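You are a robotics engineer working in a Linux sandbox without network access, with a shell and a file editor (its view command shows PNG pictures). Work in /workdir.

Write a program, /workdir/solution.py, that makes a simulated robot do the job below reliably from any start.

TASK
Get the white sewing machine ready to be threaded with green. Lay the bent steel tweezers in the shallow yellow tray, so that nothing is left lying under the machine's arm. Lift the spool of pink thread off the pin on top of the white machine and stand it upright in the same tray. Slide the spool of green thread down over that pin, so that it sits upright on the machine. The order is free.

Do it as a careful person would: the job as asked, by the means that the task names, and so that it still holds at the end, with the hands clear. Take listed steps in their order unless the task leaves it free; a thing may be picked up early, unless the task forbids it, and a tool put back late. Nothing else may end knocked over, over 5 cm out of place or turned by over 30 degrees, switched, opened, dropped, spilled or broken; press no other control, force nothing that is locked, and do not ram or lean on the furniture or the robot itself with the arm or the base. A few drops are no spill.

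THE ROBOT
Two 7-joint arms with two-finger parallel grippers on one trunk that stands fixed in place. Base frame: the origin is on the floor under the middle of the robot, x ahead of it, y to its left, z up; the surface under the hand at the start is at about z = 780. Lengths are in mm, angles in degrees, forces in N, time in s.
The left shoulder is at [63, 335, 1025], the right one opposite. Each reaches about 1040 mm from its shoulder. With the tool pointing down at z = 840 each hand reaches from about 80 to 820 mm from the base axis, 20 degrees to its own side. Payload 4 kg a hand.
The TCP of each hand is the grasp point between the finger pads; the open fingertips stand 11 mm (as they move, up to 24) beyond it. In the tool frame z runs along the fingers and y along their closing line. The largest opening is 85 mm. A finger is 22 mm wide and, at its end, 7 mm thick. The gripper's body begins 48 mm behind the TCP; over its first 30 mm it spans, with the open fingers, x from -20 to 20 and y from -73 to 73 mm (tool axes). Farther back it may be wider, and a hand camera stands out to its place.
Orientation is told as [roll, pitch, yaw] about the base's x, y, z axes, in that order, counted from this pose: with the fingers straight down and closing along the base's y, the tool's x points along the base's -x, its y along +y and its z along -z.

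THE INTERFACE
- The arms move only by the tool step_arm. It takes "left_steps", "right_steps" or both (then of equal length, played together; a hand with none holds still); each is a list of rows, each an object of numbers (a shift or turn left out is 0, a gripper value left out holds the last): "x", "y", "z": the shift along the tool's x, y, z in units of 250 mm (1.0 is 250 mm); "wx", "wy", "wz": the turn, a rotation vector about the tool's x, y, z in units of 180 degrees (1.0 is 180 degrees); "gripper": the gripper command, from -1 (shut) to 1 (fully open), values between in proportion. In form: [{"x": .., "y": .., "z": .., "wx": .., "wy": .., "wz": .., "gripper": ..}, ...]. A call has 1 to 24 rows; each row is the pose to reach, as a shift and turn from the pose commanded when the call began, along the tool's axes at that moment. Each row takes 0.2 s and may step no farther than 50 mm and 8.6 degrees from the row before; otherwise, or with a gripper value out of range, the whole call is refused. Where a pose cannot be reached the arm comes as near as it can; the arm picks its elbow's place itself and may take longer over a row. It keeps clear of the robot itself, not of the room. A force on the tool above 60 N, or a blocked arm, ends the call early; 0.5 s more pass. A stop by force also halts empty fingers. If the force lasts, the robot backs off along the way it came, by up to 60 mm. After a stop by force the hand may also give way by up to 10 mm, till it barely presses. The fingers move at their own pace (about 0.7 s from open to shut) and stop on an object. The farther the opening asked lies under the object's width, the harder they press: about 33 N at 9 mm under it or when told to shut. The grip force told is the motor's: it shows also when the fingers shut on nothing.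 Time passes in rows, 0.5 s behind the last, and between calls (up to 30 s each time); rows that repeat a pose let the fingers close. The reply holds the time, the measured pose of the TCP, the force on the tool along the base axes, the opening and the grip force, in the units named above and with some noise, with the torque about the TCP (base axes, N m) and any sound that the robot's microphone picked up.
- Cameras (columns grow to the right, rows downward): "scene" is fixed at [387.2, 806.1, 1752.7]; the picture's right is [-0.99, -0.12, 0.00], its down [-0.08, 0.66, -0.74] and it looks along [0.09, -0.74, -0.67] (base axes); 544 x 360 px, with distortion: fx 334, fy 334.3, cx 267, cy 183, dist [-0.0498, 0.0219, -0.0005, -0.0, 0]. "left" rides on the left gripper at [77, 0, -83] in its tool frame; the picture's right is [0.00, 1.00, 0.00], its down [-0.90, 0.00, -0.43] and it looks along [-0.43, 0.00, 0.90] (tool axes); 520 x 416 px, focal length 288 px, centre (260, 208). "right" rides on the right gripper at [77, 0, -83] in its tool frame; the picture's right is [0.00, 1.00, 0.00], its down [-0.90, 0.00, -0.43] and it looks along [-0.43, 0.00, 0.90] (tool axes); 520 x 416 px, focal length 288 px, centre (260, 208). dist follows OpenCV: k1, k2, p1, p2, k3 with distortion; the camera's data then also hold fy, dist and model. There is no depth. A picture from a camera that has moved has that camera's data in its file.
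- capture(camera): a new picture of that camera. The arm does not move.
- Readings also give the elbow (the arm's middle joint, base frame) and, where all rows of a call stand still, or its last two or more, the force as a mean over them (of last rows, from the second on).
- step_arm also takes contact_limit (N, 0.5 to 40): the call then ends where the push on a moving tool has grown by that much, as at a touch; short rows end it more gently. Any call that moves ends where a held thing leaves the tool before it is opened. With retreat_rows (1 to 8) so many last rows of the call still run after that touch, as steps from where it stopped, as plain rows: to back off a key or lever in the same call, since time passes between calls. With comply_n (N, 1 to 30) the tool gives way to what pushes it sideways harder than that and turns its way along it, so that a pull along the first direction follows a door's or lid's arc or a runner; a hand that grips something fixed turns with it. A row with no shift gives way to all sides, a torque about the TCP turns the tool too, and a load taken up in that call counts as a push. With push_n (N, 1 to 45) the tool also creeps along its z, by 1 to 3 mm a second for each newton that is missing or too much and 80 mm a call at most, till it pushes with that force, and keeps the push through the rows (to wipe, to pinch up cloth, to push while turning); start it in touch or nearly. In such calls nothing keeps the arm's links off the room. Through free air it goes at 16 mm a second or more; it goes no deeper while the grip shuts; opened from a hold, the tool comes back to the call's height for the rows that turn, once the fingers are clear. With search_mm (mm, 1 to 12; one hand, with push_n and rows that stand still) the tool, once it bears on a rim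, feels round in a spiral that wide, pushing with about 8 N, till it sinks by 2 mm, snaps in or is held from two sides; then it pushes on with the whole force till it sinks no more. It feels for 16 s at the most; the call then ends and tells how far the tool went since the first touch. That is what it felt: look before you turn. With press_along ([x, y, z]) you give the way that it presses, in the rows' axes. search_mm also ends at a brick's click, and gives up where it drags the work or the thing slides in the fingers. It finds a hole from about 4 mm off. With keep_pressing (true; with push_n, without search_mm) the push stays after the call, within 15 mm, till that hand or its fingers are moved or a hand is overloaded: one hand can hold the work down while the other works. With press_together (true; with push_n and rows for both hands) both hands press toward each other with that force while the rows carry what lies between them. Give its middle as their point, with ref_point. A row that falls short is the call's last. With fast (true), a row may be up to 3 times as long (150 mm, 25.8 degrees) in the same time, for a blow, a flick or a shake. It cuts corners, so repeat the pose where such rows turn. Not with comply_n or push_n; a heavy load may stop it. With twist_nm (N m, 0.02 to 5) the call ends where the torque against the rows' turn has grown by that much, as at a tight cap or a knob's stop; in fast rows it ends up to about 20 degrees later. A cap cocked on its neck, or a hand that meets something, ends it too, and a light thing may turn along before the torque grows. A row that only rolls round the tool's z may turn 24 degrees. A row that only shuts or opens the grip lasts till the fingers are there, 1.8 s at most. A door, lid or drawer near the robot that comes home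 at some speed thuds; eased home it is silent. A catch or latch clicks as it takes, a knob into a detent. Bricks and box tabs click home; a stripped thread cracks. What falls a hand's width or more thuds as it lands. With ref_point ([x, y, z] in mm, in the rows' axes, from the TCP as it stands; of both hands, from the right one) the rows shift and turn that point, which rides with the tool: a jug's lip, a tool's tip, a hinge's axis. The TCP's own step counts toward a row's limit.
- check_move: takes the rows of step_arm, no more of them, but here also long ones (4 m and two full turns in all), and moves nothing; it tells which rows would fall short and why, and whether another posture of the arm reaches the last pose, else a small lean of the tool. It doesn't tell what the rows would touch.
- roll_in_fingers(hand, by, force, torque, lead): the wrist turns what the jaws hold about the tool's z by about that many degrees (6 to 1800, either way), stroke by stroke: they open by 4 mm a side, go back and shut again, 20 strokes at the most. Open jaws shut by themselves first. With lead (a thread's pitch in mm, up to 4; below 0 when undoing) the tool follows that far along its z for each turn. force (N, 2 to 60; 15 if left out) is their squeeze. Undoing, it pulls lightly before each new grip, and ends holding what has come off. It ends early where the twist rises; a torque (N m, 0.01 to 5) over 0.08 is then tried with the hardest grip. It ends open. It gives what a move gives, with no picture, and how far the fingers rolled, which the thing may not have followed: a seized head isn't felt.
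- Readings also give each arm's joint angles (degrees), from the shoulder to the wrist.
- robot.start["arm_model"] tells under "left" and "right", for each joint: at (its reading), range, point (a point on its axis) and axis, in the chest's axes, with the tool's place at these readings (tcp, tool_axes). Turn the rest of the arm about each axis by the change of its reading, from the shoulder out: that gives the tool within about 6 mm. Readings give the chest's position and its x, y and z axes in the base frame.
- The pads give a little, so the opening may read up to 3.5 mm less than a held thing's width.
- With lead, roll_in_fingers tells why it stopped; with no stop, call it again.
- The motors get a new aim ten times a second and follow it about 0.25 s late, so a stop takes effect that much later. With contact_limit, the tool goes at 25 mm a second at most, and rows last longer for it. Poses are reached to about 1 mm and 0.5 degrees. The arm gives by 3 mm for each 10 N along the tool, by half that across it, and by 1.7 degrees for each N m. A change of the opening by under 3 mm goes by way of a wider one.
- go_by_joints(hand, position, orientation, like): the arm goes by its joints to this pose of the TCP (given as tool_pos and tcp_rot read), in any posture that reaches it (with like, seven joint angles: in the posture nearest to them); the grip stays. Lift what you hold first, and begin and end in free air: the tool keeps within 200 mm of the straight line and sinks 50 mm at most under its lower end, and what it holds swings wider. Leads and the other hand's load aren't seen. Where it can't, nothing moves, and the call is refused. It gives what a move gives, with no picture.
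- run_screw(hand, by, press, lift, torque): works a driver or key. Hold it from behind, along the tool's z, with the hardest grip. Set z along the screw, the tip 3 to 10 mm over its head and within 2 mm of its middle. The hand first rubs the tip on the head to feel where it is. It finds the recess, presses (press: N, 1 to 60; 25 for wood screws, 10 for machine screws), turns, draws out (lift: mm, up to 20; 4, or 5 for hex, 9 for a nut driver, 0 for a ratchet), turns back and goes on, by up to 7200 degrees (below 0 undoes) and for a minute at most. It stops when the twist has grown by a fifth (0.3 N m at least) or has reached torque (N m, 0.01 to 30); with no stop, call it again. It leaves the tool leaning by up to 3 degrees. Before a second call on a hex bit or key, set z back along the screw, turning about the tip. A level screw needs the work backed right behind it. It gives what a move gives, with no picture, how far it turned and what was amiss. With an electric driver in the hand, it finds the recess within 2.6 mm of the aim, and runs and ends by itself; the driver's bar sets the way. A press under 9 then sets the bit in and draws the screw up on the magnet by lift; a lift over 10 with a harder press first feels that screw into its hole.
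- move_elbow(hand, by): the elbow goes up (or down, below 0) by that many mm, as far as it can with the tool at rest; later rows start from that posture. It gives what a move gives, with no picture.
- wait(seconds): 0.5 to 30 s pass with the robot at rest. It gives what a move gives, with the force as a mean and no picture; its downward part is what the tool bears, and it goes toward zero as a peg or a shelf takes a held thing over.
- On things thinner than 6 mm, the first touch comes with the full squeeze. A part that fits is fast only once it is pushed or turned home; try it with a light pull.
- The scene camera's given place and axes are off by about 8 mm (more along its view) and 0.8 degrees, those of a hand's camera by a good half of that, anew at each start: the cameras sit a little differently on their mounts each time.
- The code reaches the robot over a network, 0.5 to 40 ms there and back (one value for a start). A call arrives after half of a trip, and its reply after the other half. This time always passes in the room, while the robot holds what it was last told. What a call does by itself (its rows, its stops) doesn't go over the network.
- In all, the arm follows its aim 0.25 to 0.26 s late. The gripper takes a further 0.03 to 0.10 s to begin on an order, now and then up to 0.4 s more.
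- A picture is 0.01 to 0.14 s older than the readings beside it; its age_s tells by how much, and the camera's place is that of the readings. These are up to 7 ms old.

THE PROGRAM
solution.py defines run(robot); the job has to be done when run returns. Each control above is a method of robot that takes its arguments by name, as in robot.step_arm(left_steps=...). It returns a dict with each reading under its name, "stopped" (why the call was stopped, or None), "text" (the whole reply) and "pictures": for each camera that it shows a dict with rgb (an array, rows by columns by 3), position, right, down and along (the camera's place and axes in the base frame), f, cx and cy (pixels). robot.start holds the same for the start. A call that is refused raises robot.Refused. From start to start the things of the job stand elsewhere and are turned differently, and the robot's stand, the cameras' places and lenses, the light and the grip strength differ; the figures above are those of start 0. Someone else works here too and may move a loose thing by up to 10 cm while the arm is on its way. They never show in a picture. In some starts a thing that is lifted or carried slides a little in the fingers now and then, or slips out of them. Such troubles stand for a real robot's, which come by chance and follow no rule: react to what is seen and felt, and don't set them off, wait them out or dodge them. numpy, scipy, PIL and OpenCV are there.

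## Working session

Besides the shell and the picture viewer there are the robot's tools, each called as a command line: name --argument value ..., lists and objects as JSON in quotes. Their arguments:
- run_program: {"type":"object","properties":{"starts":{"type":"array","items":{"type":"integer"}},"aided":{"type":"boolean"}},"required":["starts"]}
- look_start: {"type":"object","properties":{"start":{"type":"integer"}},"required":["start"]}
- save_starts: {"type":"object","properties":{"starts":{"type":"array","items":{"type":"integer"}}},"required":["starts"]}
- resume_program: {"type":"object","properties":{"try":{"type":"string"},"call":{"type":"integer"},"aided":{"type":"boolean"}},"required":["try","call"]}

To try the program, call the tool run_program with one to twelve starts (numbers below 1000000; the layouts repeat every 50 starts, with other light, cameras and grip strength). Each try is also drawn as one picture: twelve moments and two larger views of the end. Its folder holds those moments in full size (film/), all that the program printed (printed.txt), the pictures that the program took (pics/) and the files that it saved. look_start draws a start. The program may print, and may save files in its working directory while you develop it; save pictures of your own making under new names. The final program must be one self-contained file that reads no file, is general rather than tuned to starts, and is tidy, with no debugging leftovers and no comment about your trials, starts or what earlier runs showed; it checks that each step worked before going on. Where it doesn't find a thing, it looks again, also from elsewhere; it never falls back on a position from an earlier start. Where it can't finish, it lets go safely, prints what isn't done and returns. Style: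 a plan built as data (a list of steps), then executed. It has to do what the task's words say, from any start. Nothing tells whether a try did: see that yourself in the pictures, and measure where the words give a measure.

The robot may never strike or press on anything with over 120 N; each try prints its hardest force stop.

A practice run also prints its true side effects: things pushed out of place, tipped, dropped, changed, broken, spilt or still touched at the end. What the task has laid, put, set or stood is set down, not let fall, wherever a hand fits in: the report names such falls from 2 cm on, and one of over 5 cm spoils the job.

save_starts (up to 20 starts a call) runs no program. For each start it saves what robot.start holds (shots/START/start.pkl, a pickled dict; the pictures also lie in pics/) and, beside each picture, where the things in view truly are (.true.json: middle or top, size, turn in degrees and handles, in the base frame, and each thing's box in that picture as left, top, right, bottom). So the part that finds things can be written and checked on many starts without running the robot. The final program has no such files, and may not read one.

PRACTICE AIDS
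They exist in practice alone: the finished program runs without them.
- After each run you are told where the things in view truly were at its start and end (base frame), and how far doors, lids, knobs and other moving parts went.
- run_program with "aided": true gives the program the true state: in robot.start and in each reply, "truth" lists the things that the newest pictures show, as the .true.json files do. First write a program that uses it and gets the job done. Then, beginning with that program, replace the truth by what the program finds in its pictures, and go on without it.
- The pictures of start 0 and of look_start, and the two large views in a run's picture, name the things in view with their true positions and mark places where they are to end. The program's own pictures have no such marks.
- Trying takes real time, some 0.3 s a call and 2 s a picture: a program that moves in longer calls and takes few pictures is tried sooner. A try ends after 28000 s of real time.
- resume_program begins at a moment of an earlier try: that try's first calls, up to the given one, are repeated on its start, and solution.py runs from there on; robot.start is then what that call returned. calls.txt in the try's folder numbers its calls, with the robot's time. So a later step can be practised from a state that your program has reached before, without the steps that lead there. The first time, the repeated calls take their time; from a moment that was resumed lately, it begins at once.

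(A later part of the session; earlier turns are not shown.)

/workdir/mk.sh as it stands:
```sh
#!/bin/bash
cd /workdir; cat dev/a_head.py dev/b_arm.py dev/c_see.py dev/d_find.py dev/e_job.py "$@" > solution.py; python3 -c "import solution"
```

run_program --starts '[409,403,407,422]' --aided true

```text
start 409: the program ran to its end; ended at 267 s after 88 calls; force stops 0; side effects: none; picture: runs/055_start409/film.png
truly, at the start (base frame, mm): bent tweezers middle [668.0, -25.0, 865.0], turned 62.0 degrees; empty parts tray top [370.0, 230.0, 782.0], turned -90.0 degrees; thread spool middle [702.0, -155.0, 1093.0], turned 96.0 degrees; thread spool middle [203.0, 87.0, 801.0], turned -93.0 degrees; front machine spool pin top [702.0, -155.0, 1071.0], turned -90.0 degrees; front machine stitch dial middle [596.0, -158.0, 1010.0], turned to 0.0 degrees (shut 0.0, open 180.0); front machine bobbin winder middle [656.0, -128.0, 1076.0], slid to 0.0 (shut 0.0, open 10.0); front machine tension dial middle [658.0, -12.0, 1073.0], turned to 80.0 degrees (shut 0.0, open 200.0); front machine stitch length dial middle [596.0, -158.0, 944.0], turned to 40.0 degrees (shut 0.0, open 120.0); front machine handwheel middle [666.0, -227.0, 1000.0], turned to -0.0 degrees (shut 0.0, open 360.0); front machine reverse lever middle [595.0, -158.0, 890.0], slid to -0.0 (shut 0.0, open 13.0)
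truly, at the end (base frame, mm): bent tweezers middle [668.0, -25.0, 865.0], turned 62.0 degrees; empty parts tray top [370.0, 230.0, 782.0], turned -90.0 degrees; thread spool middle [203.0, 87.0, 801.0], turned -93.0 degrees; front machine spool pin top [702.0, -155.0, 1071.0], turned -90.0 degrees; front machine bobbin winder middle [656.0, -128.0, 1076.0], slid to 0.0 (shut 0.0, open 10.0); front machine stitch dial middle [596.0, -158.0, 1010.0], turned to 0.0 degrees (shut 0.0, open 180.0); front machine tension dial middle [658.0, -12.0, 1073.0], turned to 80.0 degrees (shut 0.0, open 200.0); front machine stitch length dial middle [596.0, -158.0, 944.0], turned to 40.0 degrees (shut 0.0, open 120.0); front machine handwheel middle [666.0, -227.0, 1000.0], turned to -0.0 degrees (shut 0.0, open 360.0)
truly, parts that move: front machine stitch dial turns from 0 (shut) to 180 (open) degrees: 0 at the start, 0 to 0 on the way, 0 at the end; front machine bobbin winder slides from 0 (shut) to 10 (open) mm: 0 at the start, 0 to 0 on the way, 0 at the end; front machine tension dial turns from 0 (shut) to 200 (open) degrees: 80 at the start, 80 to 80 on the way, 80 at the end; front machine stitch length dial turns from 0 (shut) to 120 (open) degrees: 40 at the start, 40 to 40 on the way, 40 at the end; front machine handwheel turns from 0 (shut) to 360 (open) degrees: -0 at the start, -0 to -0 on the way, -0 at the end; front machine reverse lever slides from 0 (shut) to 13 (open) mm: -0 at the start, -0 to -0 on the way, -0 at the end; tweezers leg turns from 0 (shut) to 3 (open) degrees: -0 at the start, -0 to -0 on the way, -0 at the end; front machine bobbin cover slides from 0 (shut) to 32 (open) mm: 0 at the start, 0 to 0 on the way, 0 at the end
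Trying to stage pink: the fingers lost the pink spool.
Trying to stand the pink spool in the tray: the pink spool has to be laid down and taken anew.
The job is done.

start 403: the program ran to its end; ended at 325 s after 126 calls; force stops 0; side effects: spool pink tipped; picture: runs/055_start403/film.png
truly, at the start (base frame, mm): bent tweezers middle [718.0, -76.0, 865.0], turned 62.0 degrees; empty parts tray top [420.0, 180.0, 782.0], turned -90.0 degrees; thread spool middle [752.0, -205.0, 1093.0], turned 96.0 degrees; thread spool middle [457.0, -79.0, 801.0], turned 158.0 degrees; front machine spool pin top [752.0, -205.0, 1071.0], turned -90.0 degrees; front machine stitch dial middle [646.0, -208.0, 1010.0], turned to 0.0 degrees (shut 0.0, open 180.0); front machine bobbin winder middle [706.0, -178.0, 1076.0], slid to 0.0 (shut 0.0, open 10.0); front machine tension dial middle [708.0, -62.0, 1073.0], turned to 80.0 degrees (shut 0.0, open 200.0); front machine take-up lever middle [691.0, -19.0, 1047.0], slid to 0.0 (shut 0.0, open 46.0); front machine stitch length dial middle [646.0, -208.0, 944.0], turned to 40.0 degrees (shut 0.0, open 120.0)
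truly, at the end (base frame, mm): bent tweezers middle [718.0, -76.0, 865.0], turned 62.0 degrees; empty parts tray top [420.0, 180.0, 782.0], turned -90.0 degrees; thread spool middle [806.0, 113.0, 794.0], turned -45.0 degrees; thread spool middle [457.0, -79.0, 801.0], turned 158.0 degrees; front machine spool pin top [752.0, -205.0, 1071.0], turned -90.0 degrees; front machine bobbin winder middle [706.0, -178.0, 1076.0], slid to 0.0 (shut 0.0, open 10.0); front machine stitch dial middle [646.0, -208.0, 1010.0], turned to 0.0 degrees (shut 0.0, open 180.0); front machine tension dial middle [708.0, -62.0, 1073.0], turned to 80.0 degrees (shut 0.0, open 200.0); front machine take-up lever middle [691.0, -19.0, 1047.0], slid to 0.0 (shut 0.0, open 46.0); front machine stitch length dial middle [646.0, -208.0, 944.0], turned to 40.0 degrees (shut 0.0, open 120.0)
truly, parts that move: front machine stitch dial turns from 0 (shut) to 180 (open) degrees: 0 at the start, 0 to 0 on the way, 0 at the end; front machine bobbin winder slides from 0 (shut) to 10 (open) mm: 0 at the start, 0 to 0 on the way, 0 at the end; front machine tension dial turns from 0 (shut) to 200 (open) degrees: 80 at the start, 80 to 80 on the way, 80 at the end; front machine take-up lever slides from 0 (shut) to 46 (open) mm: 0 at the start, 0 to 0 on the way, 0 at the end; front machine stitch length dial turns from 0 (shut) to 120 (open) degrees: 40 at the start, 40 to 40 on the way, 40 at the end; front machine handwheel turns from 0 (shut) to 360 (open) degrees: -0 at the start, -0 to -0 on the way, 0 at the end; front machine reverse lever slides from 0 (shut) to 13 (open) mm: -0 at the start, -0 to -0 on the way, -0 at the end; tweezers leg turns from 0 (shut) to 3 (open) degrees: -0 at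 the start, -0 to -0 on the way, -0 at the end
Trying to stand the pink spool in the tray: there is no clear way to the pink spool.
Trying to stand the pink spool in the tray: there is no clear way to the pink spool.
Trying to stand the pink spool in the tray: there is no clear way to the pink spool.
Trying to stand the pink spool in the tray: there is no clear way to the pink spool.
Trying to stand the pink spool in the tray: there is no clear way to the pink spool.
Trying to stand the pink spool in the tray: there is no clear way to the pink spool.
Trying to stand the pink spool in the tray: there is no clear way to the pink spool.
Trying to stand the pink spool in the tray: there is no clear way to the pink spool.
Trying to stand the pink spool in the tray: there is no clear way to the pink spool.
Trying to stand the pink spool in the tray: there is no clear way to the pink spool.
Trying to stand the pink spool in the tray: there is no clear way to the pink spool.
Trying to stand the pink spool in the tray: there is no clear way to the pink spool.
Trying to stand the pink spool in the tray: there is no clear way to the pink spool.
Trying to stand the pink spool in the tray: there is no clear way to the pink spool.
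Trying to stand the pink spool in the tray: there is no clear way to the pink spool.
Not done: stand the pink spool in the tray.

start 407: the program ran to its end; ended at 269 s after 95 calls; force stops 0; side effects: none; picture: runs/055_start407/film.png
truly, at the start (base frame, mm): bent tweezers middle [668.0, -25.0, 865.0], turned 62.0 degrees; empty parts tray top [370.0, 230.0, 782.0], turned -90.0 degrees; thread spool middle [702.0, -155.0, 1093.0], turned 96.0 degrees; thread spool middle [285.0, 185.0, 801.0], turned 89.0 degrees; front machine spool pin top [702.0, -155.0, 1071.0], turned -90.0 degrees; front machine stitch dial middle [596.0, -158.0, 1010.0], turned to 0.0 degrees (shut 0.0, open 180.0); front machine handwheel middle [666.0, -227.0, 1000.0], turned to -0.0 degrees (shut 0.0, open 360.0); front machine stitch length dial middle [596.0, -158.0, 944.0], turned to 40.0 degrees (shut 0.0, open 120.0); sewing pedal middle [521.0, -380.0, 810.0], turned to -0.0 degrees (shut 0.0, open 10.0); front machine reverse lever middle [595.0, -158.0, 890.0], slid to -0.0 (shut 0.0, open 13.0); foot control middle [530.0, -380.0, 791.0], turned -90.0 degrees; front machine power switch middle [646.0, -223.0, 834.0], turned to -0.0 degrees (shut 0.0, open 24.0); front machine tension dial middle [658.0, -12.0, 1073.0], turned to 80.0 degrees (shut 0.0, open 200.0); sewing machine middle [657.0, -52.0, 949.0], turned -90.0 degrees
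truly, at the end (base frame, mm): bent tweezers middle [668.0, -25.0, 865.0], turned 62.0 degrees; empty parts tray top [370.0, 230.0, 782.0], turned -90.0 degrees; thread spool middle [381.0, 266.0, 804.0], turned 79.0 degrees; thread spool middle [285.0, 185.0, 801.0], turned 89.0 degrees; front machine spool pin top [702.0, -155.0, 1071.0], turned -90.0 degrees; front machine bobbin winder middle [656.0, -128.0, 1076.0], slid to 0.0 (shut 0.0, open 10.0); front machine stitch dial middle [596.0, -158.0, 1010.0], turned to 0.0 degrees (shut 0.0, open 180.0); front machine tension dial middle [658.0, -12.0, 1073.0], turned to 80.0 degrees (shut 0.0, open 200.0); front machine stitch length dial middle [596.0, -158.0, 944.0], turned to 40.0 degrees (shut 0.0, open 120.0); front machine handwheel middle [666.0, -227.0, 1000.0], turned to 0.0 degrees (shut 0.0, open 360.0)
truly, parts that move: front machine stitch dial turns from 0 (shut) to 180 (open) degrees: 0 at the start, 0 to 0 on the way, 0 at the end; front machine handwheel turns from 0 (shut) to 360 (open) degrees: -0 at the start, -0 to -0 on the way, 0 at the end; front machine stitch length dial turns from 0 (shut) to 120 (open) degrees: 40 at the start, 40 to 40 on the way, 40 at the end; sewing pedal turns from 0 (shut) to 10 (open) degrees: -0 at the start, -0 to -0 on the way, -0 at the end; front machine reverse lever slides from 0 (shut) to 13 (open) mm: -0 at the start, -0 to -0 on the way, -0 at the end; front machine power switch turns from 0 (shut) to 24 (open) degrees: -0 at the start, -0 to -0 on the way, -0 at the end; front machine tension dial turns from 0 (shut) to 200 (open) degrees: 80 at the start, 80 to 80 on the way, 80 at the end; front machine bobbin winder slides from 0 (shut) to 10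 (open) mm: 0 at the start, 0 to 0 on the way, 0 at the end
Trying to stage pink: no staging.
The job is done.

start 422: the program ran to its end; ended at 382 s after 123 calls; force stops 0; side effects: none; picture: runs/055_start422/film.png
truly, at the start (base frame, mm): bent tweezers middle [668.0, -125.0, 865.0], turned 62.0 degrees; empty parts tray top [370.0, 130.0, 782.0], turned -90.0 degrees; thread spool middle [702.0, -255.0, 1093.0], turned 96.0 degrees; thread spool middle [236.0, 136.0, 801.0], turned 79.0 degrees; front machine spool pin top [702.0, -255.0, 1071.0], turned -90.0 degrees; front machine tension dial middle [658.0, -112.0, 1073.0], turned to 80.0 degrees (shut 0.0, open 200.0); front machine bobbin winder middle [656.0, -228.0, 1076.0], slid to 0.0 (shut 0.0, open 10.0); front machine stitch dial middle [596.0, -258.0, 1010.0], turned to 0.0 degrees (shut 0.0, open 180.0); front machine stitch length dial middle [596.0, -258.0, 944.0], turned to 40.0 degrees (shut 0.0, open 120.0)
truly, at the end (base frame, mm): bent tweezers middle [668.0, -125.0, 865.0], turned 62.0 degrees; empty parts tray top [370.0, 130.0, 782.0], turned -90.0 degrees; thread spool middle [357.0, 93.0, 804.0], turned 30.0 degrees; thread spool middle [236.0, 136.0, 801.0], turned 79.0 degrees; front machine spool pin top [702.0, -255.0, 1071.0], turned -90.0 degrees; front machine tension dial middle [658.0, -112.0, 1073.0], turned to 80.0 degrees (shut 0.0, open 200.0); front machine bobbin winder middle [656.0, -228.0, 1076.0], slid to 0.0 (shut 0.0, open 10.0); front machine stitch dial middle [596.0, -258.0, 1010.0], turned to 0.0 degrees (shut 0.0, open 180.0); front machine stitch length dial middle [596.0, -258.0, 944.0], turned to 40.0 degrees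 (shut 0.0, open 120.0); front machine handwheel middle [666.0, -327.0, 1000.0], turned to -0.0 degrees (shut 0.0, open 360.0)
truly, parts that move: front machine tension dial turns from 0 (shut) to 200 (open) degrees: 80 at the start, 80 to 80 on the way, 80 at the end; front machine bobbin winder slides from 0 (shut) to 10 (open) mm: 0 at the start, 0 to 0 on the way, 0 at the end; front machine stitch dial turns from 0 (shut) to 180 (open) degrees: 0 at the start, 0 to 0 on the way, 0 at the end; front machine stitch length dial turns from 0 (shut) to 120 (open) degrees: 40 at the start, 40 to 40 on the way, 40 at the end; front machine handwheel turns from 0 (shut) to 360 (open) degrees: -0 at the start, -0 to -0 on the way, -0 at the end; front machine reverse lever slides from 0 (shut) to 13 (open) mm: -0 at the start, -0 to -0 on the way, -0 at the end; tweezers leg turns from 0 (shut) to 3 (open) degrees: -0 at the start, -0 to -0 on the way, -0 at the end; front machine bobbin cover slides from 0 (shut) to 32 (open) mm: 0 at the start, 0 to 0 on the way, 0 at the end
Trying to stand the pink spool in the tray: the pink spool has to be laid down and taken anew.
The job is done.
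```

```bash
cd /workdir && ./mk.sh && cp -r dev dev_056 && cp solution.py final_056.py && wc -l solution.py && awk 'length>120' solution.py | wc -l && grep -c -E "truth|pickle|trace.txt|note\('" solution.py
```

```text
1507 solution.py
0
0
```

run_program --starts '[30,31,32,33,34,35,36,37,38,39,40,41]' --aided false

```text
start 30: the program ran to its end; ended at 399 s after 137 calls; force stops 0; side effects: none; picture: runs/056_start30/film.png
truly, at the start (base frame, mm): bent tweezers middle [768.0, -126.0, 865.0], turned 62.0 degrees; empty parts tray top [470.0, 130.0, 782.0], turned -90.0 degrees; thread spool middle [802.0, -255.0, 1093.0], turned 96.0 degrees; thread spool middle [482.0, -216.0, 801.0], turned 129.0 degrees; front machine spool pin top [802.0, -255.0, 1071.0], turned -90.0 degrees
truly, at the end (base frame, mm): bent tweezers middle [474.0, 131.0, 787.0], turned 57.0 degrees; empty parts tray top [470.0, 130.0, 782.0], turned -90.0 degrees; thread spool middle [457.0, 163.0, 804.0], turned 154.0 degrees; thread spool middle [803.0, -255.0, 1093.0], turned 66.0 degrees; front machine spool pin top [802.0, -255.0, 1071.0], turned -90.0 degrees; front machine tension dial middle [758.0, -112.0, 1073.0], turned to 80.0 degrees (shut 0.0, open 200.0); front machine stitch dial middle [696.0, -258.0, 1010.0], turned to 0.0 degrees (shut 0.0, open 180.0); front machine bobbin winder middle [756.0, -228.0, 1076.0], slid to 0.0 (shut 0.0, open 10.0)
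truly, parts that move: front machine tension dial turns from 0 (shut) to 200 (open) degrees: 80 at the start, 80 to 80 on the way, 80 at the end; front machine stitch dial turns from 0 (shut) to 180 (open) degrees: 0 at the start, 0 to 0 on the way, 0 at the end; front machine bobbin winder slides from 0 (shut) to 10 (open) mm: 0 at the start, 0 to 0 on the way, 0 at the end; front machine stitch length dial turns from 0 (shut) to 120 (open) degrees: 40 at the start, 40 to 40 on the way, 40 at the end; front machine reverse lever slides from 0 (shut) to 13 (open) mm: -0 at the start, -0 to -0 on the way, -0 at the end; front machine handwheel turns from 0 (shut) to 360 (open) degrees: -0 at the start, -0 to -0 on the way, -0 at the end; tweezers leg turns from 0 (shut) to 3 (open) degrees: -0 at the start, -0 to 3.1 on the way, -0 at the end; front machine presser foot slides from 0 (shut) to 9 (open) mm: -0 at the start, -0 to -0 on the way, -0 at the end
Trying to slide the green spool over the pin: the fingers missed the green spool.
The job is done.

start 31: the program ran to its end; ended at 405 s after 131 calls; force stops 0; side effects: none; picture: runs/056_start31/film.png
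truly, at the start (base frame, mm): bent tweezers middle [768.0, -126.0, 865.0], turned 62.0 degrees; empty parts tray top [470.0, 130.0, 782.0], turned -90.0 degrees; thread spool middle [802.0, -255.0, 1093.0], turned 96.0 degrees; thread spool middle [454.0, -250.0, 801.0], turned -153.0 degrees; front machine spool pin top [802.0, -255.0, 1071.0], turned -90.0 degrees
truly, at the end (base frame, mm): bent tweezers middle [474.0, 130.0, 787.0], turned 57.0 degrees; empty parts tray top [470.0, 130.0, 782.0], turned -90.0 degrees; thread spool middle [485.0, 96.0, 804.0], turned 96.0 degrees; thread spool middle [803.0, -255.0, 1093.0], turned 137.0 degrees; front machine spool pin top [802.0, -255.0, 1071.0], turned -90.0 degrees; front machine tension dial middle [758.0, -112.0, 1073.0], turned to 80.0 degrees (shut 0.0, open 200.0); front machine stitch dial middle [696.0, -258.0, 1010.0], turned to 0.0 degrees (shut 0.0, open 180.0); front machine bobbin winder middle [756.0, -228.0, 1076.0], slid to 0.0 (shut 0.0, open 10.0)
truly, parts that move: front machine tension dial turns from 0 (shut) to 200 (open) degrees: 80 at the start, 80 to 80 on the way, 80 at the end; front machine stitch dial turns from 0 (shut) to 180 (open) degrees: 0 at the start, 0 to 0 on the way, 0 at the end; front machine bobbin winder slides from 0 (shut) to 10 (open) mm: 0 at the start, 0 to 0 on the way, 0 at the end; front machine stitch length dial turns from 0 (shut) to 120 (open) degrees: 40 at the start, 40 to 40 on the way, 40 at the end; front machine reverse lever slides from 0 (shut) to 13 (open) mm: -0 at the start, -0 to -0 on the way, -0 at the end; front machine handwheel turns from 0 (shut) to 360 (open) degrees: -0 at the start, -0 to -0 on the way, -0 at the end;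 tweezers leg turns from 0 (shut) to 3 (open) degrees: -0 at the start, -0 to 3.1 on the way, -0 at the end; front machine presser foot slides from 0 (shut) to 9 (open) mm: -0 at the start, -0 to -0 on the way, -0 at the end
The job is done.

start 32: the program ran to its end; ended at 511 s after 162 calls; force stops 0; side effects: none; picture: runs/056_start32/film.png
truly, at the start (base frame, mm): bent tweezers middle [768.0, -125.0, 865.0], turned 62.0 degrees; empty parts tray top [470.0, 130.0, 782.0], turned -90.0 degrees; thread spool middle [802.0, -255.0, 1093.0], turned 96.0 degrees; thread spool middle [367.0, -61.0, 801.0], turned -162.0 degrees; front machine spool pin top [802.0, -255.0, 1071.0], turned -90.0 degrees; front machine stitch dial middle [696.0, -258.0, 1010.0], turned to 0.0 degrees (shut 0.0, open 180.0)
truly, at the end (base frame, mm): bent tweezers middle [463.0, 135.0, 787.0], turned 57.0 degrees; empty parts tray top [461.0, 135.0, 782.0], turned -88.0 degrees; thread spool middle [447.0, 167.0, 804.0], turned 165.0 degrees; thread spool middle [803.0, -256.0, 1093.0], turned -36.0 degrees; front machine spool pin top [802.0, -255.0, 1071.0], turned -90.0 degrees; front machine tension dial middle [758.0, -112.0, 1073.0], turned to 80.0 degrees (shut 0.0, open 200.0); front machine stitch dial middle [696.0, -258.0, 1010.0], turned to 0.0 degrees (shut 0.0, open 180.0); front machine bobbin winder middle [756.0, -228.0, 1076.0], slid to 0.0 (shut 0.0, open 10.0)
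truly, parts that move: front machine stitch dial turns from 0 (shut) to 180 (open) degrees: 0 at the start, 0 to 0 on the way, 0 at the end; front machine tension dial turns from 0 (shut) to 200 (open) degrees: 80 at the start, 80 to 80 on the way, 80 at the end; front machine bobbin winder slides from 0 (shut) to 10 (open) mm: 0 at the start, 0 to 0 on the way, 0 at the end; front machine stitch length dial turns from 0 (shut) to 120 (open) degrees: 40 at the start, 40 to 40 on the way, 40 at the end; front machine reverse lever slides from 0 (shut) to 13 (open) mm: -0 at the start, -0 to -0 on the way, -0 at the end; front machine handwheel turns from 0 (shut) to 360 (open) degrees: -0 at the start, -0 to -0 on the way, -0 at the end; tweezers leg turns from 0 (shut) to 3 (open) degrees: -0 at the start, -0 to 3.1 on the way, -0 at the end; front machine presser foot slides from 0 (shut) to 9 (open) mm: -0 at the start, -0 to -0 on the way, -0 at the end
Trying to lay the tweezers in the tray: the fingers lost the tweezers.
Trying to slide the green spool over the pin: the fingers lost the green spool.
The job is done.

start 33: the program ran to its end; ended at 375 s after 123 calls; force stops 0; side effects: none; picture: runs/056_start33/film.png
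truly, at the start (base frame, mm): bent tweezers middle [718.0, -26.0, 865.0], turned 62.0 degrees; empty parts tray top [420.0, 230.0, 782.0], turned -90.0 degrees; thread spool middle [752.0, -155.0, 1093.0], turned 96.0 degrees; thread spool middle [466.0, -114.0, 801.0], turned -155.0 degrees; front machine spool pin top [752.0, -155.0, 1071.0], turned -90.0 degrees; front machine stitch dial middle [646.0, -158.0, 1010.0], turned to 0.0 degrees (shut 0.0, open 180.0); front machine bobbin winder middle [706.0, -128.0, 1076.0], slid to 0.0 (shut 0.0, open 10.0); front machine tension dial middle [708.0, -12.0, 1073.0], turned to 80.0 degrees (shut 0.0, open 200.0); front machine stitch length dial middle [646.0, -158.0, 944.0], turned to 40.0 degrees (shut 0.0, open 120.0)
truly, at the end (base frame, mm): bent tweezers middle [424.0, 234.0, 787.0], turned 57.0 degrees; empty parts tray top [420.0, 230.0, 782.0], turned -90.0 degrees; thread spool middle [407.0, 264.0, 804.0], turned -179.0 degrees; thread spool middle [753.0, -155.0, 1093.0], turned 155.0 degrees; front machine spool pin top [752.0, -155.0, 1071.0], turned -90.0 degrees; front machine stitch dial middle [646.0, -158.0, 1010.0], turned to 0.0 degrees (shut 0.0, open 180.0); front machine bobbin winder middle [706.0, -128.0, 1076.0], slid to 0.0 (shut 0.0, open 10.0); front machine tension dial middle [708.0, -12.0, 1073.0], turned to 80.0 degrees (shut 0.0, open 200.0); front machine stitch length dial middle [646.0, -158.0, 944.0], turned to 40.0 degrees (shut 0.0, open 120.0)
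truly, parts that move: front machine stitch dial turns from 0 (shut) to 180 (open) degrees: 0 at the start, 0 to 0 on the way, 0 at the end; front machine bobbin winder slides from 0 (shut) to 10 (open) mm: 0 at the start, 0 to 0 on the way, 0 at the end; front machine tension dial turns from 0 (shut) to 200 (open) degrees: 80 at the start, 80 to 80 on the way, 80 at the end; front machine stitch length dial turns from 0 (shut) to 120 (open) degrees: 40 at the start, 40 to 40 on the way, 40 at the end; front machine handwheel turns from 0 (shut) to 360 (open) degrees: -0 at the start, -0 to -0 on the way, -0 at the end; front machine reverse lever slides from 0 (shut) to 13 (open) mm: -0 at the start, -0 to -0 on the way, -0 at the end; tweezers leg turns from 0 (shut) to 3 (open) degrees: -0 at the start, -0 to 3.1 on the way, -0 at the end; front machine bobbin cover slides from 0 (shut) to 32 (open) mm: 0 at the start, 0 to 0 on the way, 0 at the end
The job is done.

start 34: the program ran to its end; ended at 644 s after 209 calls; force stops 0; side effects: none; picture: runs/056_start34/film.png
truly, at the start (base frame, mm): bent tweezers middle [718.0, 25.0, 865.0], turned 62.0 degrees; empty parts tray top [420.0, 280.0, 782.0], turned -90.0 degrees; thread spool middle [752.0, -105.0, 1093.0], turned 96.0 degrees; thread spool middle [257.0, 130.0, 801.0], turned -165.0 degrees; front machine spool pin top [752.0, -105.0, 1071.0], turned -90.0 degrees; front machine stitch dial middle [646.0, -108.0, 1010.0], turned to 0.0 degrees (shut 0.0, open 180.0); sewing pedal middle [571.0, -330.0, 810.0], turned to -0.0 degrees (shut 0.0, open 10.0); front machine handwheel middle [716.0, -177.0, 1000.0], turned to -0.0 degrees (shut 0.0, open 360.0); foot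 control middle [580.0, -330.0, 791.0], turned -90.0 degrees; front machine stitch length dial middle [646.0, -108.0, 944.0], turned to 40.0 degrees (shut 0.0, open 120.0); iron heat dial middle [555.0, -650.0, 865.0], turned to 0.0 degrees (shut 0.0, open 270.0)
truly, at the end (base frame, mm): bent tweezers middle [423.0, 282.0, 787.0], turned 57.0 degrees; empty parts tray top [420.0, 281.0, 782.0], turned -90.0 degrees; thread spool middle [409.0, 315.0, 804.0], turned 118.0 degrees; thread spool middle [753.0, -105.0, 1093.0], turned 121.0 degrees; front machine spool pin top [752.0, -105.0, 1071.0], turned -90.0 degrees; front machine stitch dial middle [646.0, -108.0, 1010.0], turned to 0.0 degrees (shut 0.0, open 180.0); front machine bobbin winder middle [706.0, -78.0, 1076.0], slid to 0.0 (shut 0.0, open 10.0); front machine tension dial middle [708.0, 38.0, 1073.0], turned to 80.0 degrees (shut 0.0, open 200.0); front machine stitch length dial middle [646.0, -108.0, 944.0], turned to 40.0 degrees (shut 0.0, open 120.0); front machine handwheel middle [716.0, -177.0, 1000.0], turned to 0.0 degrees (shut 0.0, open 360.0)
truly, parts that move: front machine stitch dial turns from 0 (shut) to 180 (open) degrees: 0 at the start, 0 to 0 on the way, 0 at the end; sewing pedal turns from 0 (shut) to 10 (open) degrees: -0 at the start, -0 to -0 on the way, -0 at the end; front machine handwheel turns from 0 (shut) to 360 (open) degrees: -0 at the start, -0 to -0 on the way, 0 at the end; front machine stitch length dial turns from 0 (shut) to 120 (open) degrees: 40 at the start, 40 to 40 on the way, 40 at the end; iron heat dial turns from 0 (shut) to 270 (open) degrees: 0 at the start, 0 to 0 on the way, 0 at the end; front machine tension dial turns from 0 (shut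) to 200 (open) degrees: 80 at the start, 80 to 80 on the way, 80 at the end; front machine bobbin winder slides from 0 (shut) to 10 (open) mm: 0 at the start, 0 to 0 on the way, 0 at the end; front machine reverse lever slides from 0 (shut) to 13 (open) mm: -0 at the start, -0 to -0 on the way, -0 at the end
Trying to stand the pink spool in the tray: the fingers lost the pink spool.
Trying to stand the pink spool in the tray: the fingers lost the pink spool.
Trying to stand the pink spool in the tray: the fingers lost the pink spool.
Trying to slide the green spool over the pin: the fingers lost the green spool.
The job is done.

start 35: the program ran to its end; ended at 3299 s after 1165 calls; force stops 0; side effects: spool pink tipped; spool pink was dropped, not set down; picture: runs/056_start35/film.png
truly, at the start (base frame, mm): bent tweezers middle [818.0, -76.0, 865.0], turned 62.0 degrees; empty parts tray top [520.0, 180.0, 782.0], turned -90.0 degrees; thread spool middle [852.0, -205.0, 1093.0], turned 96.0 degrees; thread spool middle [405.0, -141.0, 801.0], turned 102.0 degrees; front machine spool pin top [852.0, -205.0, 1071.0], turned -90.0 degrees
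truly, at the end (base frame, mm): bent tweezers middle [525.0, 184.0, 787.0], turned 57.0 degrees; empty parts tray top [520.0, 180.0, 782.0], turned -90.0 degrees; thread spool middle [784.0, -33.0, 901.0], turned 81.0 degrees; thread spool middle [853.0, -205.0, 1093.0], turned -163.0 degrees; front machine spool pin top [852.0, -205.0, 1071.0], turned -90.0 degrees
truly, parts that move: front machine stitch dial turns from 0 (shut) to 180 (open) degrees: 0 at the start, 0 to 0 on the way, 0 at the end; front machine bobbin winder slides from 0 (shut) to 10 (open) mm: 0 at the start, 0 to 0 on the way, 0 at the end; front machine stitch length dial turns from 0 (shut) to 120 (open) degrees: 40 at the start, 40 to 40 on the way, 40 at the end; front machine tension dial turns from 0 (shut) to 200 (open) degrees: 80 at the start, 80 to 80 on the way, 80 at the end; front machine handwheel turns from 0 (shut) to 360 (open) degrees: -0 at the start, -0 to -0 on the way, -0 at the end; front machine reverse lever slides from 0 (shut) to 13 (open) mm: -0 at the start, -0 to -0 on the way, -0 at the end; tweezers leg turns from 0 (shut) to 3 (open) degrees: -0 at the start, -0 to 3.1 on the way, -0 at the end; rear machine stitch dial turns from 0 (shut) to 180 (open) degrees: 0 at the start, 0 to 0 on the way, 0 at the end
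Trying to stand the pink spool in the tray: the fingers lost the pink spool.
Trying to stand the pink spool in the tray: there is no clear way to the pink spool.
Trying to stand the pink spool in the tray: there is no clear way to the pink spool.
Cannot stand the pink spool in the tray: there is no sight of the pink spool.
Trying to slide the green spool over the pin: the fingers lost the green spool.
Trying to stand the pink spool in the tray: there is no clear way to the pink spool.
Cannot stand the pink spool in the tray: there is no sight of the pink spool.
Trying to stand the pink spool in the tray: there is no clear way to the pink spool.
Trying to stand the pink spool in the tray: there is no clear way to the pink spool.
Trying to stand the pink spool in the tray: there is no clear way to the pink spool.
Cannot stand the pink spool in the tray: there is no sight of the pink spool.
Not done: stand the pink spool in the tray.

start 36: the program ran to its end; ended at 386 s after 125 calls; force stops 0; side effects: none; picture: runs/056_start36/film.png
truly, at the start (base frame, mm): bent tweezers middle [718.0, -76.0, 865.0], turned 62.0 degrees; empty parts tray top [420.0, 180.0, 782.0], turned -90.0 degrees; thread spool middle [752.0, -205.0, 1093.0], turned 96.0 degrees; thread spool middle [284.0, -44.0, 801.0], turned -5.0 degrees; front machine spool pin top [752.0, -205.0, 1071.0], turned -90.0 degrees; front machine stitch dial middle [646.0, -208.0, 1010.0], turned to 0.0 degrees (shut 0.0, open 180.0); front machine bobbin winder middle [706.0, -178.0, 1076.0], slid to 0.0 (shut 0.0, open 10.0); front machine tension dial middle [708.0, -62.0, 1073.0], turned to 80.0 degrees (shut 0.0, open 200.0); front machine stitch length dial middle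 [646.0, -208.0, 944.0], turned to 40.0 degrees (shut 0.0, open 120.0)
truly, at the end (base frame, mm): empty parts tray top [421.0, 181.0, 782.0], turned -90.0 degrees; thread spool middle [404.0, 215.0, 804.0], turned 178.0 degrees; thread spool middle [753.0, -205.0, 1093.0], turned -97.0 degrees; front machine spool pin top [752.0, -205.0, 1071.0], turned -90.0 degrees; front machine bobbin winder middle [706.0, -178.0, 1076.0], slid to 0.0 (shut 0.0, open 10.0); front machine stitch dial middle [646.0, -208.0, 1010.0], turned to 0.0 degrees (shut 0.0, open 180.0); front machine tension dial middle [708.0, -62.0, 1073.0], turned to 80.0 degrees (shut 0.0, open 200.0); front machine stitch length dial middle [646.0, -208.0, 944.0], turned to 40.0 degrees (shut 0.0, open 120.0)
truly, parts that move: front machine stitch dial turns from 0 (shut) to 180 (open) degrees: 0 at the start, 0 to 0 on the way, 0 at the end; front machine bobbin winder slides from 0 (shut) to 10 (open) mm: 0 at the start, 0 to 0 on the way, 0 at the end; front machine tension dial turns from 0 (shut) to 200 (open) degrees: 80 at the start, 80 to 80 on the way, 80 at the end; front machine stitch length dial turns from 0 (shut) to 120 (open) degrees: 40 at the start, 40 to 40 on the way, 40 at the end; front machine handwheel turns from 0 (shut) to 360 (open) degrees: -0 at the start, -0 to -0 on the way, -0 at the end; front machine reverse lever slides from 0 (shut) to 13 (open) mm: -0 at the start, -0 to -0 on the way, -0 at the end; tweezers leg turns from 0 (shut) to 3 (open) degrees: -0 at the start, -0 to 3.1 on the way, -0 at the end; front machine bobbin cover slides from 0 (shut) to 32 (open) mm: 0 at the start, 0 to 0 on the way, 0 at the end
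The job is done.

start 37: the program ran to its end; ended at 444 s after 146 calls; force stops 0; side effects: none; picture: runs/056_start37/film.png
truly, at the start (base frame, mm): bent tweezers middle [768.0, -25.0, 865.0], turned 62.0 degrees; empty parts tray top [470.0, 230.0, 782.0], turned -90.0 degrees; thread spool middle [802.0, -155.0, 1093.0], turned 96.0 degrees; thread spool middle [379.0, -121.0, 801.0], turned 71.0 degrees; front machine spool pin top [802.0, -155.0, 1071.0], turned -90.0 degrees; front machine stitch dial middle [696.0, -158.0, 1010.0], turned to 0.0 degrees (shut 0.0, open 180.0)
truly, at the end (base frame, mm): bent tweezers middle [467.0, 223.0, 783.0], turned 58.0 degrees; empty parts tray top [470.0, 229.0, 782.0], turned -90.0 degrees; thread spool middle [803.0, -154.0, 1093.0], turned 6.0 degrees; front machine spool pin top [802.0, -155.0, 1071.0], turned -90.0 degrees; front machine stitch dial middle [696.0, -158.0, 1010.0], turned to 0.0 degrees (shut 0.0, open 180.0); front machine bobbin winder middle [756.0, -128.0, 1076.0], slid to 0.0 (shut 0.0, open 10.0)
truly, parts that move: front machine stitch dial turns from 0 (shut) to 180 (open) degrees: 0 at the start, 0 to 0 on the way, 0 at the end; front machine bobbin winder slides from 0 (shut) to 10 (open) mm: 0 at the start, 0 to 0 on the way, 0 at the end; front machine stitch length dial turns from 0 (shut) to 120 (open) degrees: 40 at the start, 40 to 40 on the way, 40 at the end; front machine tension dial turns from 0 (shut) to 200 (open) degrees: 80 at the start, 80 to 80 on the way, 80 at the end; front machine handwheel turns from 0 (shut) to 360 (open) degrees: -0 at the start, -0 to -0 on the way, -0 at the end; front machine reverse lever slides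 from 0 (shut) to 13 (open) mm: -0 at the start, -0 to -0 on the way, -0 at the end; tweezers leg turns from 0 (shut) to 3 (open) degrees: -0 at the start, -0 to 3.1 on the way, -0 at the end; rear machine stitch dial turns from 0 (shut) to 180 (open) degrees: 0 at the start, 0 to 0 on the way, 0 at the end
Trying to lay the tweezers in the tray: the fingers lost the tweezers.
The job is done.

start 38: the program ran to its end; ended at 389 s after 125 calls; force stops 0; side effects: none; picture: runs/056_start38/film.png
truly, at the start (base frame, mm): bent tweezers middle [668.0, -126.0, 865.0], turned 62.0 degrees; empty parts tray top [370.0, 130.0, 782.0], turned -90.0 degrees; thread spool middle [702.0, -255.0, 1093.0], turned 96.0 degrees; thread spool middle [303.0, -221.0, 801.0], turned 150.0 degrees; front machine spool pin top [702.0, -255.0, 1071.0], turned -90.0 degrees; front machine stitch dial middle [596.0, -258.0, 1010.0], turned to 0.0 degrees (shut 0.0, open 180.0); front machine bobbin winder middle [656.0, -228.0, 1076.0], slid to 0.0 (shut 0.0, open 10.0); front machine take-up lever middle [641.0, -69.0, 1047.0], slid to 0.0 (shut 0.0, open 46.0); front machine tension dial middle [658.0, -112.0, 1073.0], turned to 80.0 degrees (shut 0.0, open 200.0); front machine stitch length dial middle [596.0, -258.0, 944.0], turned to 40.0 degrees (shut 0.0, open 120.0)
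truly, at the end (base frame, mm): bent tweezers middle [363.0, 128.0, 787.0], turned 114.0 degrees; empty parts tray top [370.0, 130.0, 782.0], turned -90.0 degrees; thread spool middle [385.0, 161.0, 804.0], turned -148.0 degrees; thread spool middle [703.0, -255.0, 1093.0], turned 75.0 degrees; front machine spool pin top [702.0, -255.0, 1071.0], turned -90.0 degrees; front machine tension dial middle [658.0, -112.0, 1073.0], turned to 80.0 degrees (shut 0.0, open 200.0); front machine bobbin winder middle [656.0, -228.0, 1076.0], slid to 0.0 (shut 0.0, open 10.0); front machine stitch dial middle [596.0, -258.0, 1010.0], turned to 0.0 degrees (shut 0.0, open 180.0); front machine stitch length dial middle [596.0, -258.0, 944.0], turned to 40.0 degrees (shut 0.0, open 120.0); front machine handwheel middle [666.0, -328.0, 1000.0], turned to -0.0 degrees (shut 0.0, open 360.0)
truly, parts that move: front machine stitch dial turns from 0 (shut) to 180 (open) degrees: 0 at the start, 0 to 0 on the way, 0 at the end; front machine bobbin winder slides from 0 (shut) to 10 (open) mm: 0 at the start, 0 to 0 on the way, 0 at the end; front machine take-up lever slides from 0 (shut) to 46 (open) mm: 0 at the start, 0 to 0 on the way, 0 at the end; front machine tension dial turns from 0 (shut) to 200 (open) degrees: 80 at the start, 80 to 80 on the way, 80 at the end; front machine stitch length dial turns from 0 (shut) to 120 (open) degrees: 40 at the start, 40 to 40 on the way, 40 at the end; front machine handwheel turns from 0 (shut) to 360 (open) degrees: -0 at the start, -0 to -0 on the way, -0 at the end; front machine reverse lever slides from 0 (shut) to 13 (open) mm: -0 at the start, -0 to -0 on the way, -0 at the end; tweezers leg turns from 0 (shut) to 3 (open)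 degrees: -0 at the start, -0 to 3.1 on the way, -0 at the end
The job is done.

start 39: the program ran to its end; ended at 368 s after 123 calls; force stops 0; side effects: none; picture: runs/056_start39/film.png
truly, at the start (base frame, mm): bent tweezers middle [768.0, -76.0, 865.0], turned 62.0 degrees; empty parts tray top [470.0, 180.0, 782.0], turned -90.0 degrees; thread spool middle [802.0, -205.0, 1093.0], turned 96.0 degrees; thread spool middle [385.0, 76.0, 801.0], turned -145.0 degrees; front machine spool pin top [802.0, -205.0, 1071.0], turned -90.0 degrees; front machine stitch dial middle [696.0, -208.0, 1010.0], turned to 0.0 degrees (shut 0.0, open 180.0)
truly, at the end (base frame, mm): bent tweezers middle [471.0, 185.0, 787.0], turned 123.0 degrees; empty parts tray top [470.0, 181.0, 782.0], turned -90.0 degrees; thread spool middle [454.0, 148.0, 804.0], turned 111.0 degrees; thread spool middle [803.0, -206.0, 1093.0], turned 143.0 degrees; front machine spool pin top [802.0, -205.0, 1071.0], turned -90.0 degrees; front machine stitch dial middle [696.0, -208.0, 1010.0], turned to 0.0 degrees (shut 0.0, open 180.0); front machine bobbin winder middle [756.0, -178.0, 1076.0], slid to 0.0 (shut 0.0, open 10.0); front machine tension dial middle [758.0, -62.0, 1073.0], turned to 80.0 degrees (shut 0.0, open 200.0)
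truly, parts that move: front machine stitch dial turns from 0 (shut) to 180 (open) degrees: 0 at the start, 0 to 0 on the way, 0 at the end; front machine bobbin winder slides from 0 (shut) to 10 (open) mm: 0 at the start, 0 to 0 on the way, 0 at the end; front machine tension dial turns from 0 (shut) to 200 (open) degrees: 80 at the start, 80 to 80 on the way, 80 at the end; front machine stitch length dial turns from 0 (shut) to 120 (open) degrees: 40 at the start, 40 to 40 on the way, 40 at the end; front machine handwheel turns from 0 (shut) to 360 (open) degrees: -0 at the start, -0 to -0 on the way, -0 at the end; front machine reverse lever slides from 0 (shut) to 13 (open) mm: -0 at the start, -0 to -0 on the way, -0 at the end; tweezers leg turns from 0 (shut) to 3 (open) degrees: -0 at the start, -0 to 3.1 on the way, -0 at the end; front machine power switch turns from 0 (shut) to 24 (open) degrees: -0 at the start, -0 to -0 on the way, -0 at the end
The job is done.

start 40: the program ran to its end; ended at 633 s after 199 calls; force stops 0; side effects: none; picture: runs/056_start40/film.png
truly, at the start (base frame, mm): bent tweezers middle [718.0, -176.0, 865.0], turned 62.0 degrees; empty parts tray top [420.0, 80.0, 782.0], turned -90.0 degrees; thread spool middle [752.0, -305.0, 1093.0], turned 96.0 degrees; thread spool middle [309.0, 40.0, 801.0], turned 113.0 degrees; front machine spool pin top [752.0, -305.0, 1071.0], turned -90.0 degrees; denim swatch middle [573.0, 306.0, 781.0]; cotton swatch middle [583.0, 446.0, 780.0]; front machine tension dial middle [708.0, -162.0, 1073.0], turned to 80.0 degrees (shut 0.0, open 200.0); front machine stitch dial middle [646.0, -308.0, 1010.0], turned to 0.0 degrees (shut 0.0, open 180.0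); empty parts tray middle [420.0, 80.0, 789.0], turned -90.0 degrees; front machine bobbin winder middle [706.0, -278.0, 1076.0], slid to 0.0 (shut 0.0, open 10.0); calico swatch middle [574.0, 167.0, 780.0]
truly, at the end (base frame, mm): bent tweezers middle [418.0, 85.0, 787.0], turned 122.0 degrees; empty parts tray top [420.0, 80.0, 782.0], turned -90.0 degrees; thread spool middle [434.0, 115.0, 804.0], turned -16.0 degrees; thread spool middle [752.0, -306.0, 1093.0], turned 23.0 degrees; front machine spool pin top [752.0, -305.0, 1071.0], turned -90.0 degrees; front machine tension dial middle [708.0, -162.0, 1073.0], turned to 80.0 degrees (shut 0.0, open 200.0); front machine bobbin winder middle [706.0, -278.0, 1076.0], slid to 0.0 (shut 0.0, open 10.0); front machine stitch dial middle [646.0, -308.0, 1010.0], turned to 0.0 degrees (shut 0.0, open 180.0)
truly, parts that move: front machine tension dial turns from 0 (shut) to 200 (open) degrees: 80 at the start, 80 to 80 on the way, 80 at the end; front machine stitch dial turns from 0 (shut) to 180 (open) degrees: 0 at the start, 0 to 0 on the way, 0 at the end; front machine bobbin winder slides from 0 (shut) to 10 (open) mm: 0 at the start, 0 to 0 on the way, 0 at the end; front machine stitch length dial turns from 0 (shut) to 120 (open) degrees: 40 at the start, 40 to 40 on the way, 40 at the end; front machine reverse lever slides from 0 (shut) to 13 (open) mm: -0 at the start, -0 to -0 on the way, -0 at the end; tweezers leg turns from 0 (shut) to 3 (open) degrees: -0 at the start, -0 to 3.1 on the way, -0 at the end; front machine handwheel turns from 0 (shut) to 360 (open) degrees: -0 at the start, -0 to -0 on the way, -0 at the end; front machine bobbin cover slides from 0 (shut) to 32 (open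) mm: 0 at the start, 0 to 0 on the way, 0 at the end
Trying to stand the pink spool in the tray: the fingers lost the pink spool.
Trying to stand the pink spool in the tray: the pink spool has to be laid down and taken anew.
The job is done.

start 41: the program ran to its end; ended at 516 s after 163 calls; force stops 0; side effects: none; picture: runs/056_start41/film.png
truly, at the start (base frame, mm): bent tweezers middle [668.0, -26.0, 865.0], turned 62.0 degrees; empty parts tray top [370.0, 230.0, 782.0], turned -90.0 degrees; thread spool middle [702.0, -155.0, 1093.0], turned 96.0 degrees; thread spool middle [307.0, -42.0, 801.0], turned 12.0 degrees; front machine spool pin top [702.0, -155.0, 1071.0], turned -90.0 degrees; front machine stitch dial middle [596.0, -158.0, 1010.0], turned to 0.0 degrees (shut 0.0, open 180.0); front machine bobbin winder middle [656.0, -128.0, 1076.0], slid to 0.0 (shut 0.0, open 10.0); front machine tension dial middle [658.0, -12.0, 1073.0], turned to 80.0 degrees (shut 0.0, open 200.0); front machine take-up lever middle [641.0, 31.0, 1047.0], slid to 0.0 (shut 0.0, open 46.0); front machine stitch length dial middle [596.0, -158.0, 944.0], turned to 40.0 degrees (shut 0.0, open 120.0); front machine handwheel middle [666.0, -228.0, 1000.0], turned to -0.0 degrees (shut 0.0, open 360.0); front machine reverse lever middle [595.0, -158.0, 890.0], slid to -0.0 (shut 0.0, open 13.0)
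truly, at the end (base frame, mm): bent tweezers middle [374.0, 229.0, 787.0], turned 57.0 degrees; empty parts tray top [370.0, 230.0, 782.0], turned -90.0 degrees; thread spool middle [385.0, 197.0, 804.0], turned 107.0 degrees; thread spool middle [702.0, -154.0, 1093.0], turned 104.0 degrees; front machine spool pin top [702.0, -155.0, 1071.0], turned -90.0 degrees; front machine bobbin winder middle [656.0, -128.0, 1076.0], slid to 0.0 (shut 0.0, open 10.0); front machine stitch dial middle [596.0, -158.0, 1010.0], turned to 0.0 degrees (shut 0.0, open 180.0); front machine tension dial middle [658.0, -12.0, 1073.0], turned to 80.0 degrees (shut 0.0, open 200.0); front machine take-up lever middle [641.0, 31.0, 1047.0], slid to 0.0 (shut 0.0, open 46.0); front machine stitch length dial middle [596.0, -158.0, 944.0], turned to 40.0 degrees (shut 0.0, open 120.0); front machine handwheel middle [666.0, -228.0, 1000.0], turned to -0.0 degrees (shut 0.0, open 360.0)
truly, parts that move: front machine stitch dial turns from 0 (shut) to 180 (open) degrees: 0 at the start, 0 to 0 on the way, 0 at the end; front machine bobbin winder slides from 0 (shut) to 10 (open) mm: 0 at the start, 0 to 0 on the way, 0 at the end; front machine tension dial turns from 0 (shut) to 200 (open) degrees: 80 at the start, 80 to 80 on the way, 80 at the end; front machine take-up lever slides from 0 (shut) to 46 (open) mm: 0 at the start, 0 to 0 on the way, 0 at the end; front machine stitch length dial turns from 0 (shut) to 120 (open) degrees: 40 at the start, 40 to 40 on the way, 40 at the end; front machine handwheel turns from 0 (shut) to 360 (open) degrees: -0 at the start, -0 to -0 on the way, -0 at the end; front machine reverse lever slides from 0 (shut) to 13 (open) mm: -0 at the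 start, -0 to -0 on the way, -0 at the end; tweezers leg turns from 0 (shut) to 3 (open) degrees: -0 at the start, -0 to 3.1 on the way, -0 at the end
Trying to slide the green spool over the pin: the fingers missed the green spool.
Trying to slide the green spool over the pin: the fingers lost the green spool.
The job is done.
```

```bash
cd /workdir && cmp solution.py final_056.py && echo same; sed -n 30,90p runs/056_start35/calls.txt | tr '\n' ';'; ls runs/056_start35/film; ls runs/056_start35/pics | grep right.png | sed -n 1,24p | tr '\n' ' '
```

```text
same
30 114.2 s go_by_joints;31 115.2 s wait;32 115.2 s capture;33 117.6 s step_arm;34 122.8 s step_arm;35 124.5 s step_arm;36 125.7 s step_arm;37 127.0 s step_arm;38 128.3 s step_arm;39 129.2 s step_arm;40 130.6 s step_arm;41 137.3 s go_by_joints;42 138.8 s step_arm;43 139.9 s wait;44 139.9 s capture;45 150.4 s go_by_joints;46 151.4 s wait;47 151.5 s capture;48 158.8 s go_by_joints;49 159.9 s wait;50 159.9 s capture;51 163.3 s step_arm;52 164.5 s step_arm;53 168.8 s step_arm;54 171.4 s step_arm;55 172.4 s wait;56 172.4 s capture;57 176.6 s step_arm;58 177.6 s wait;59 177.7 s capture;60 179.6 s step_arm;61 182.6 s step_arm;62 188.3 s go_by_joints;63 192.3 s go_by_joints;64 193.9 s step_arm;65 194.9 s wait;66 194.9 s capture;67 201.8 s go_by_joints;68 202.8 s wait;69 202.8 s capture;70 207.7 s go_by_joints;71 208.7 s wait;72 208.8 s capture;73 213.2 s go_by_joints;74 214.2 s wait;75 214.3 s capture;76 222.1 s go_by_joints;77 223.1 s wait;78 223.2 s capture;79 231.5 s go_by_joints;80 232.6 s wait;81 232.6 s capture;82 239.9 s go_by_joints;83 240.9 s wait;84 241.0 s capture;85 248.7 s go_by_joints;86 249.7 s wait;87 249.7 s capture;88 259.9 s go_by_joints;89 264.5 s go_by_joints;90 268.6 s go_by_joints;00_0s.png
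01_100s.png
02_169s.png
03_283s.png
04_462s.png
05_729s.png
06_1176s.png
07_1467s.png
08_1814s.png
09_2239s.png
10_2759s.png
11_3299s.png
000_right.png 005_right.png 009_right.png 014_right.png 018_right.png 022_right.png 026_right.png 042_right.png 057_right.png 061_right.png 065_right.png 072_right.png 075_right.png 084_right.png 088_right.png 091_right.png 095_right.png 098_right.png 1001_right.png 1004_right.png 1008_right.png 1011_right.png 1014_right.png 1019_right.png 
```

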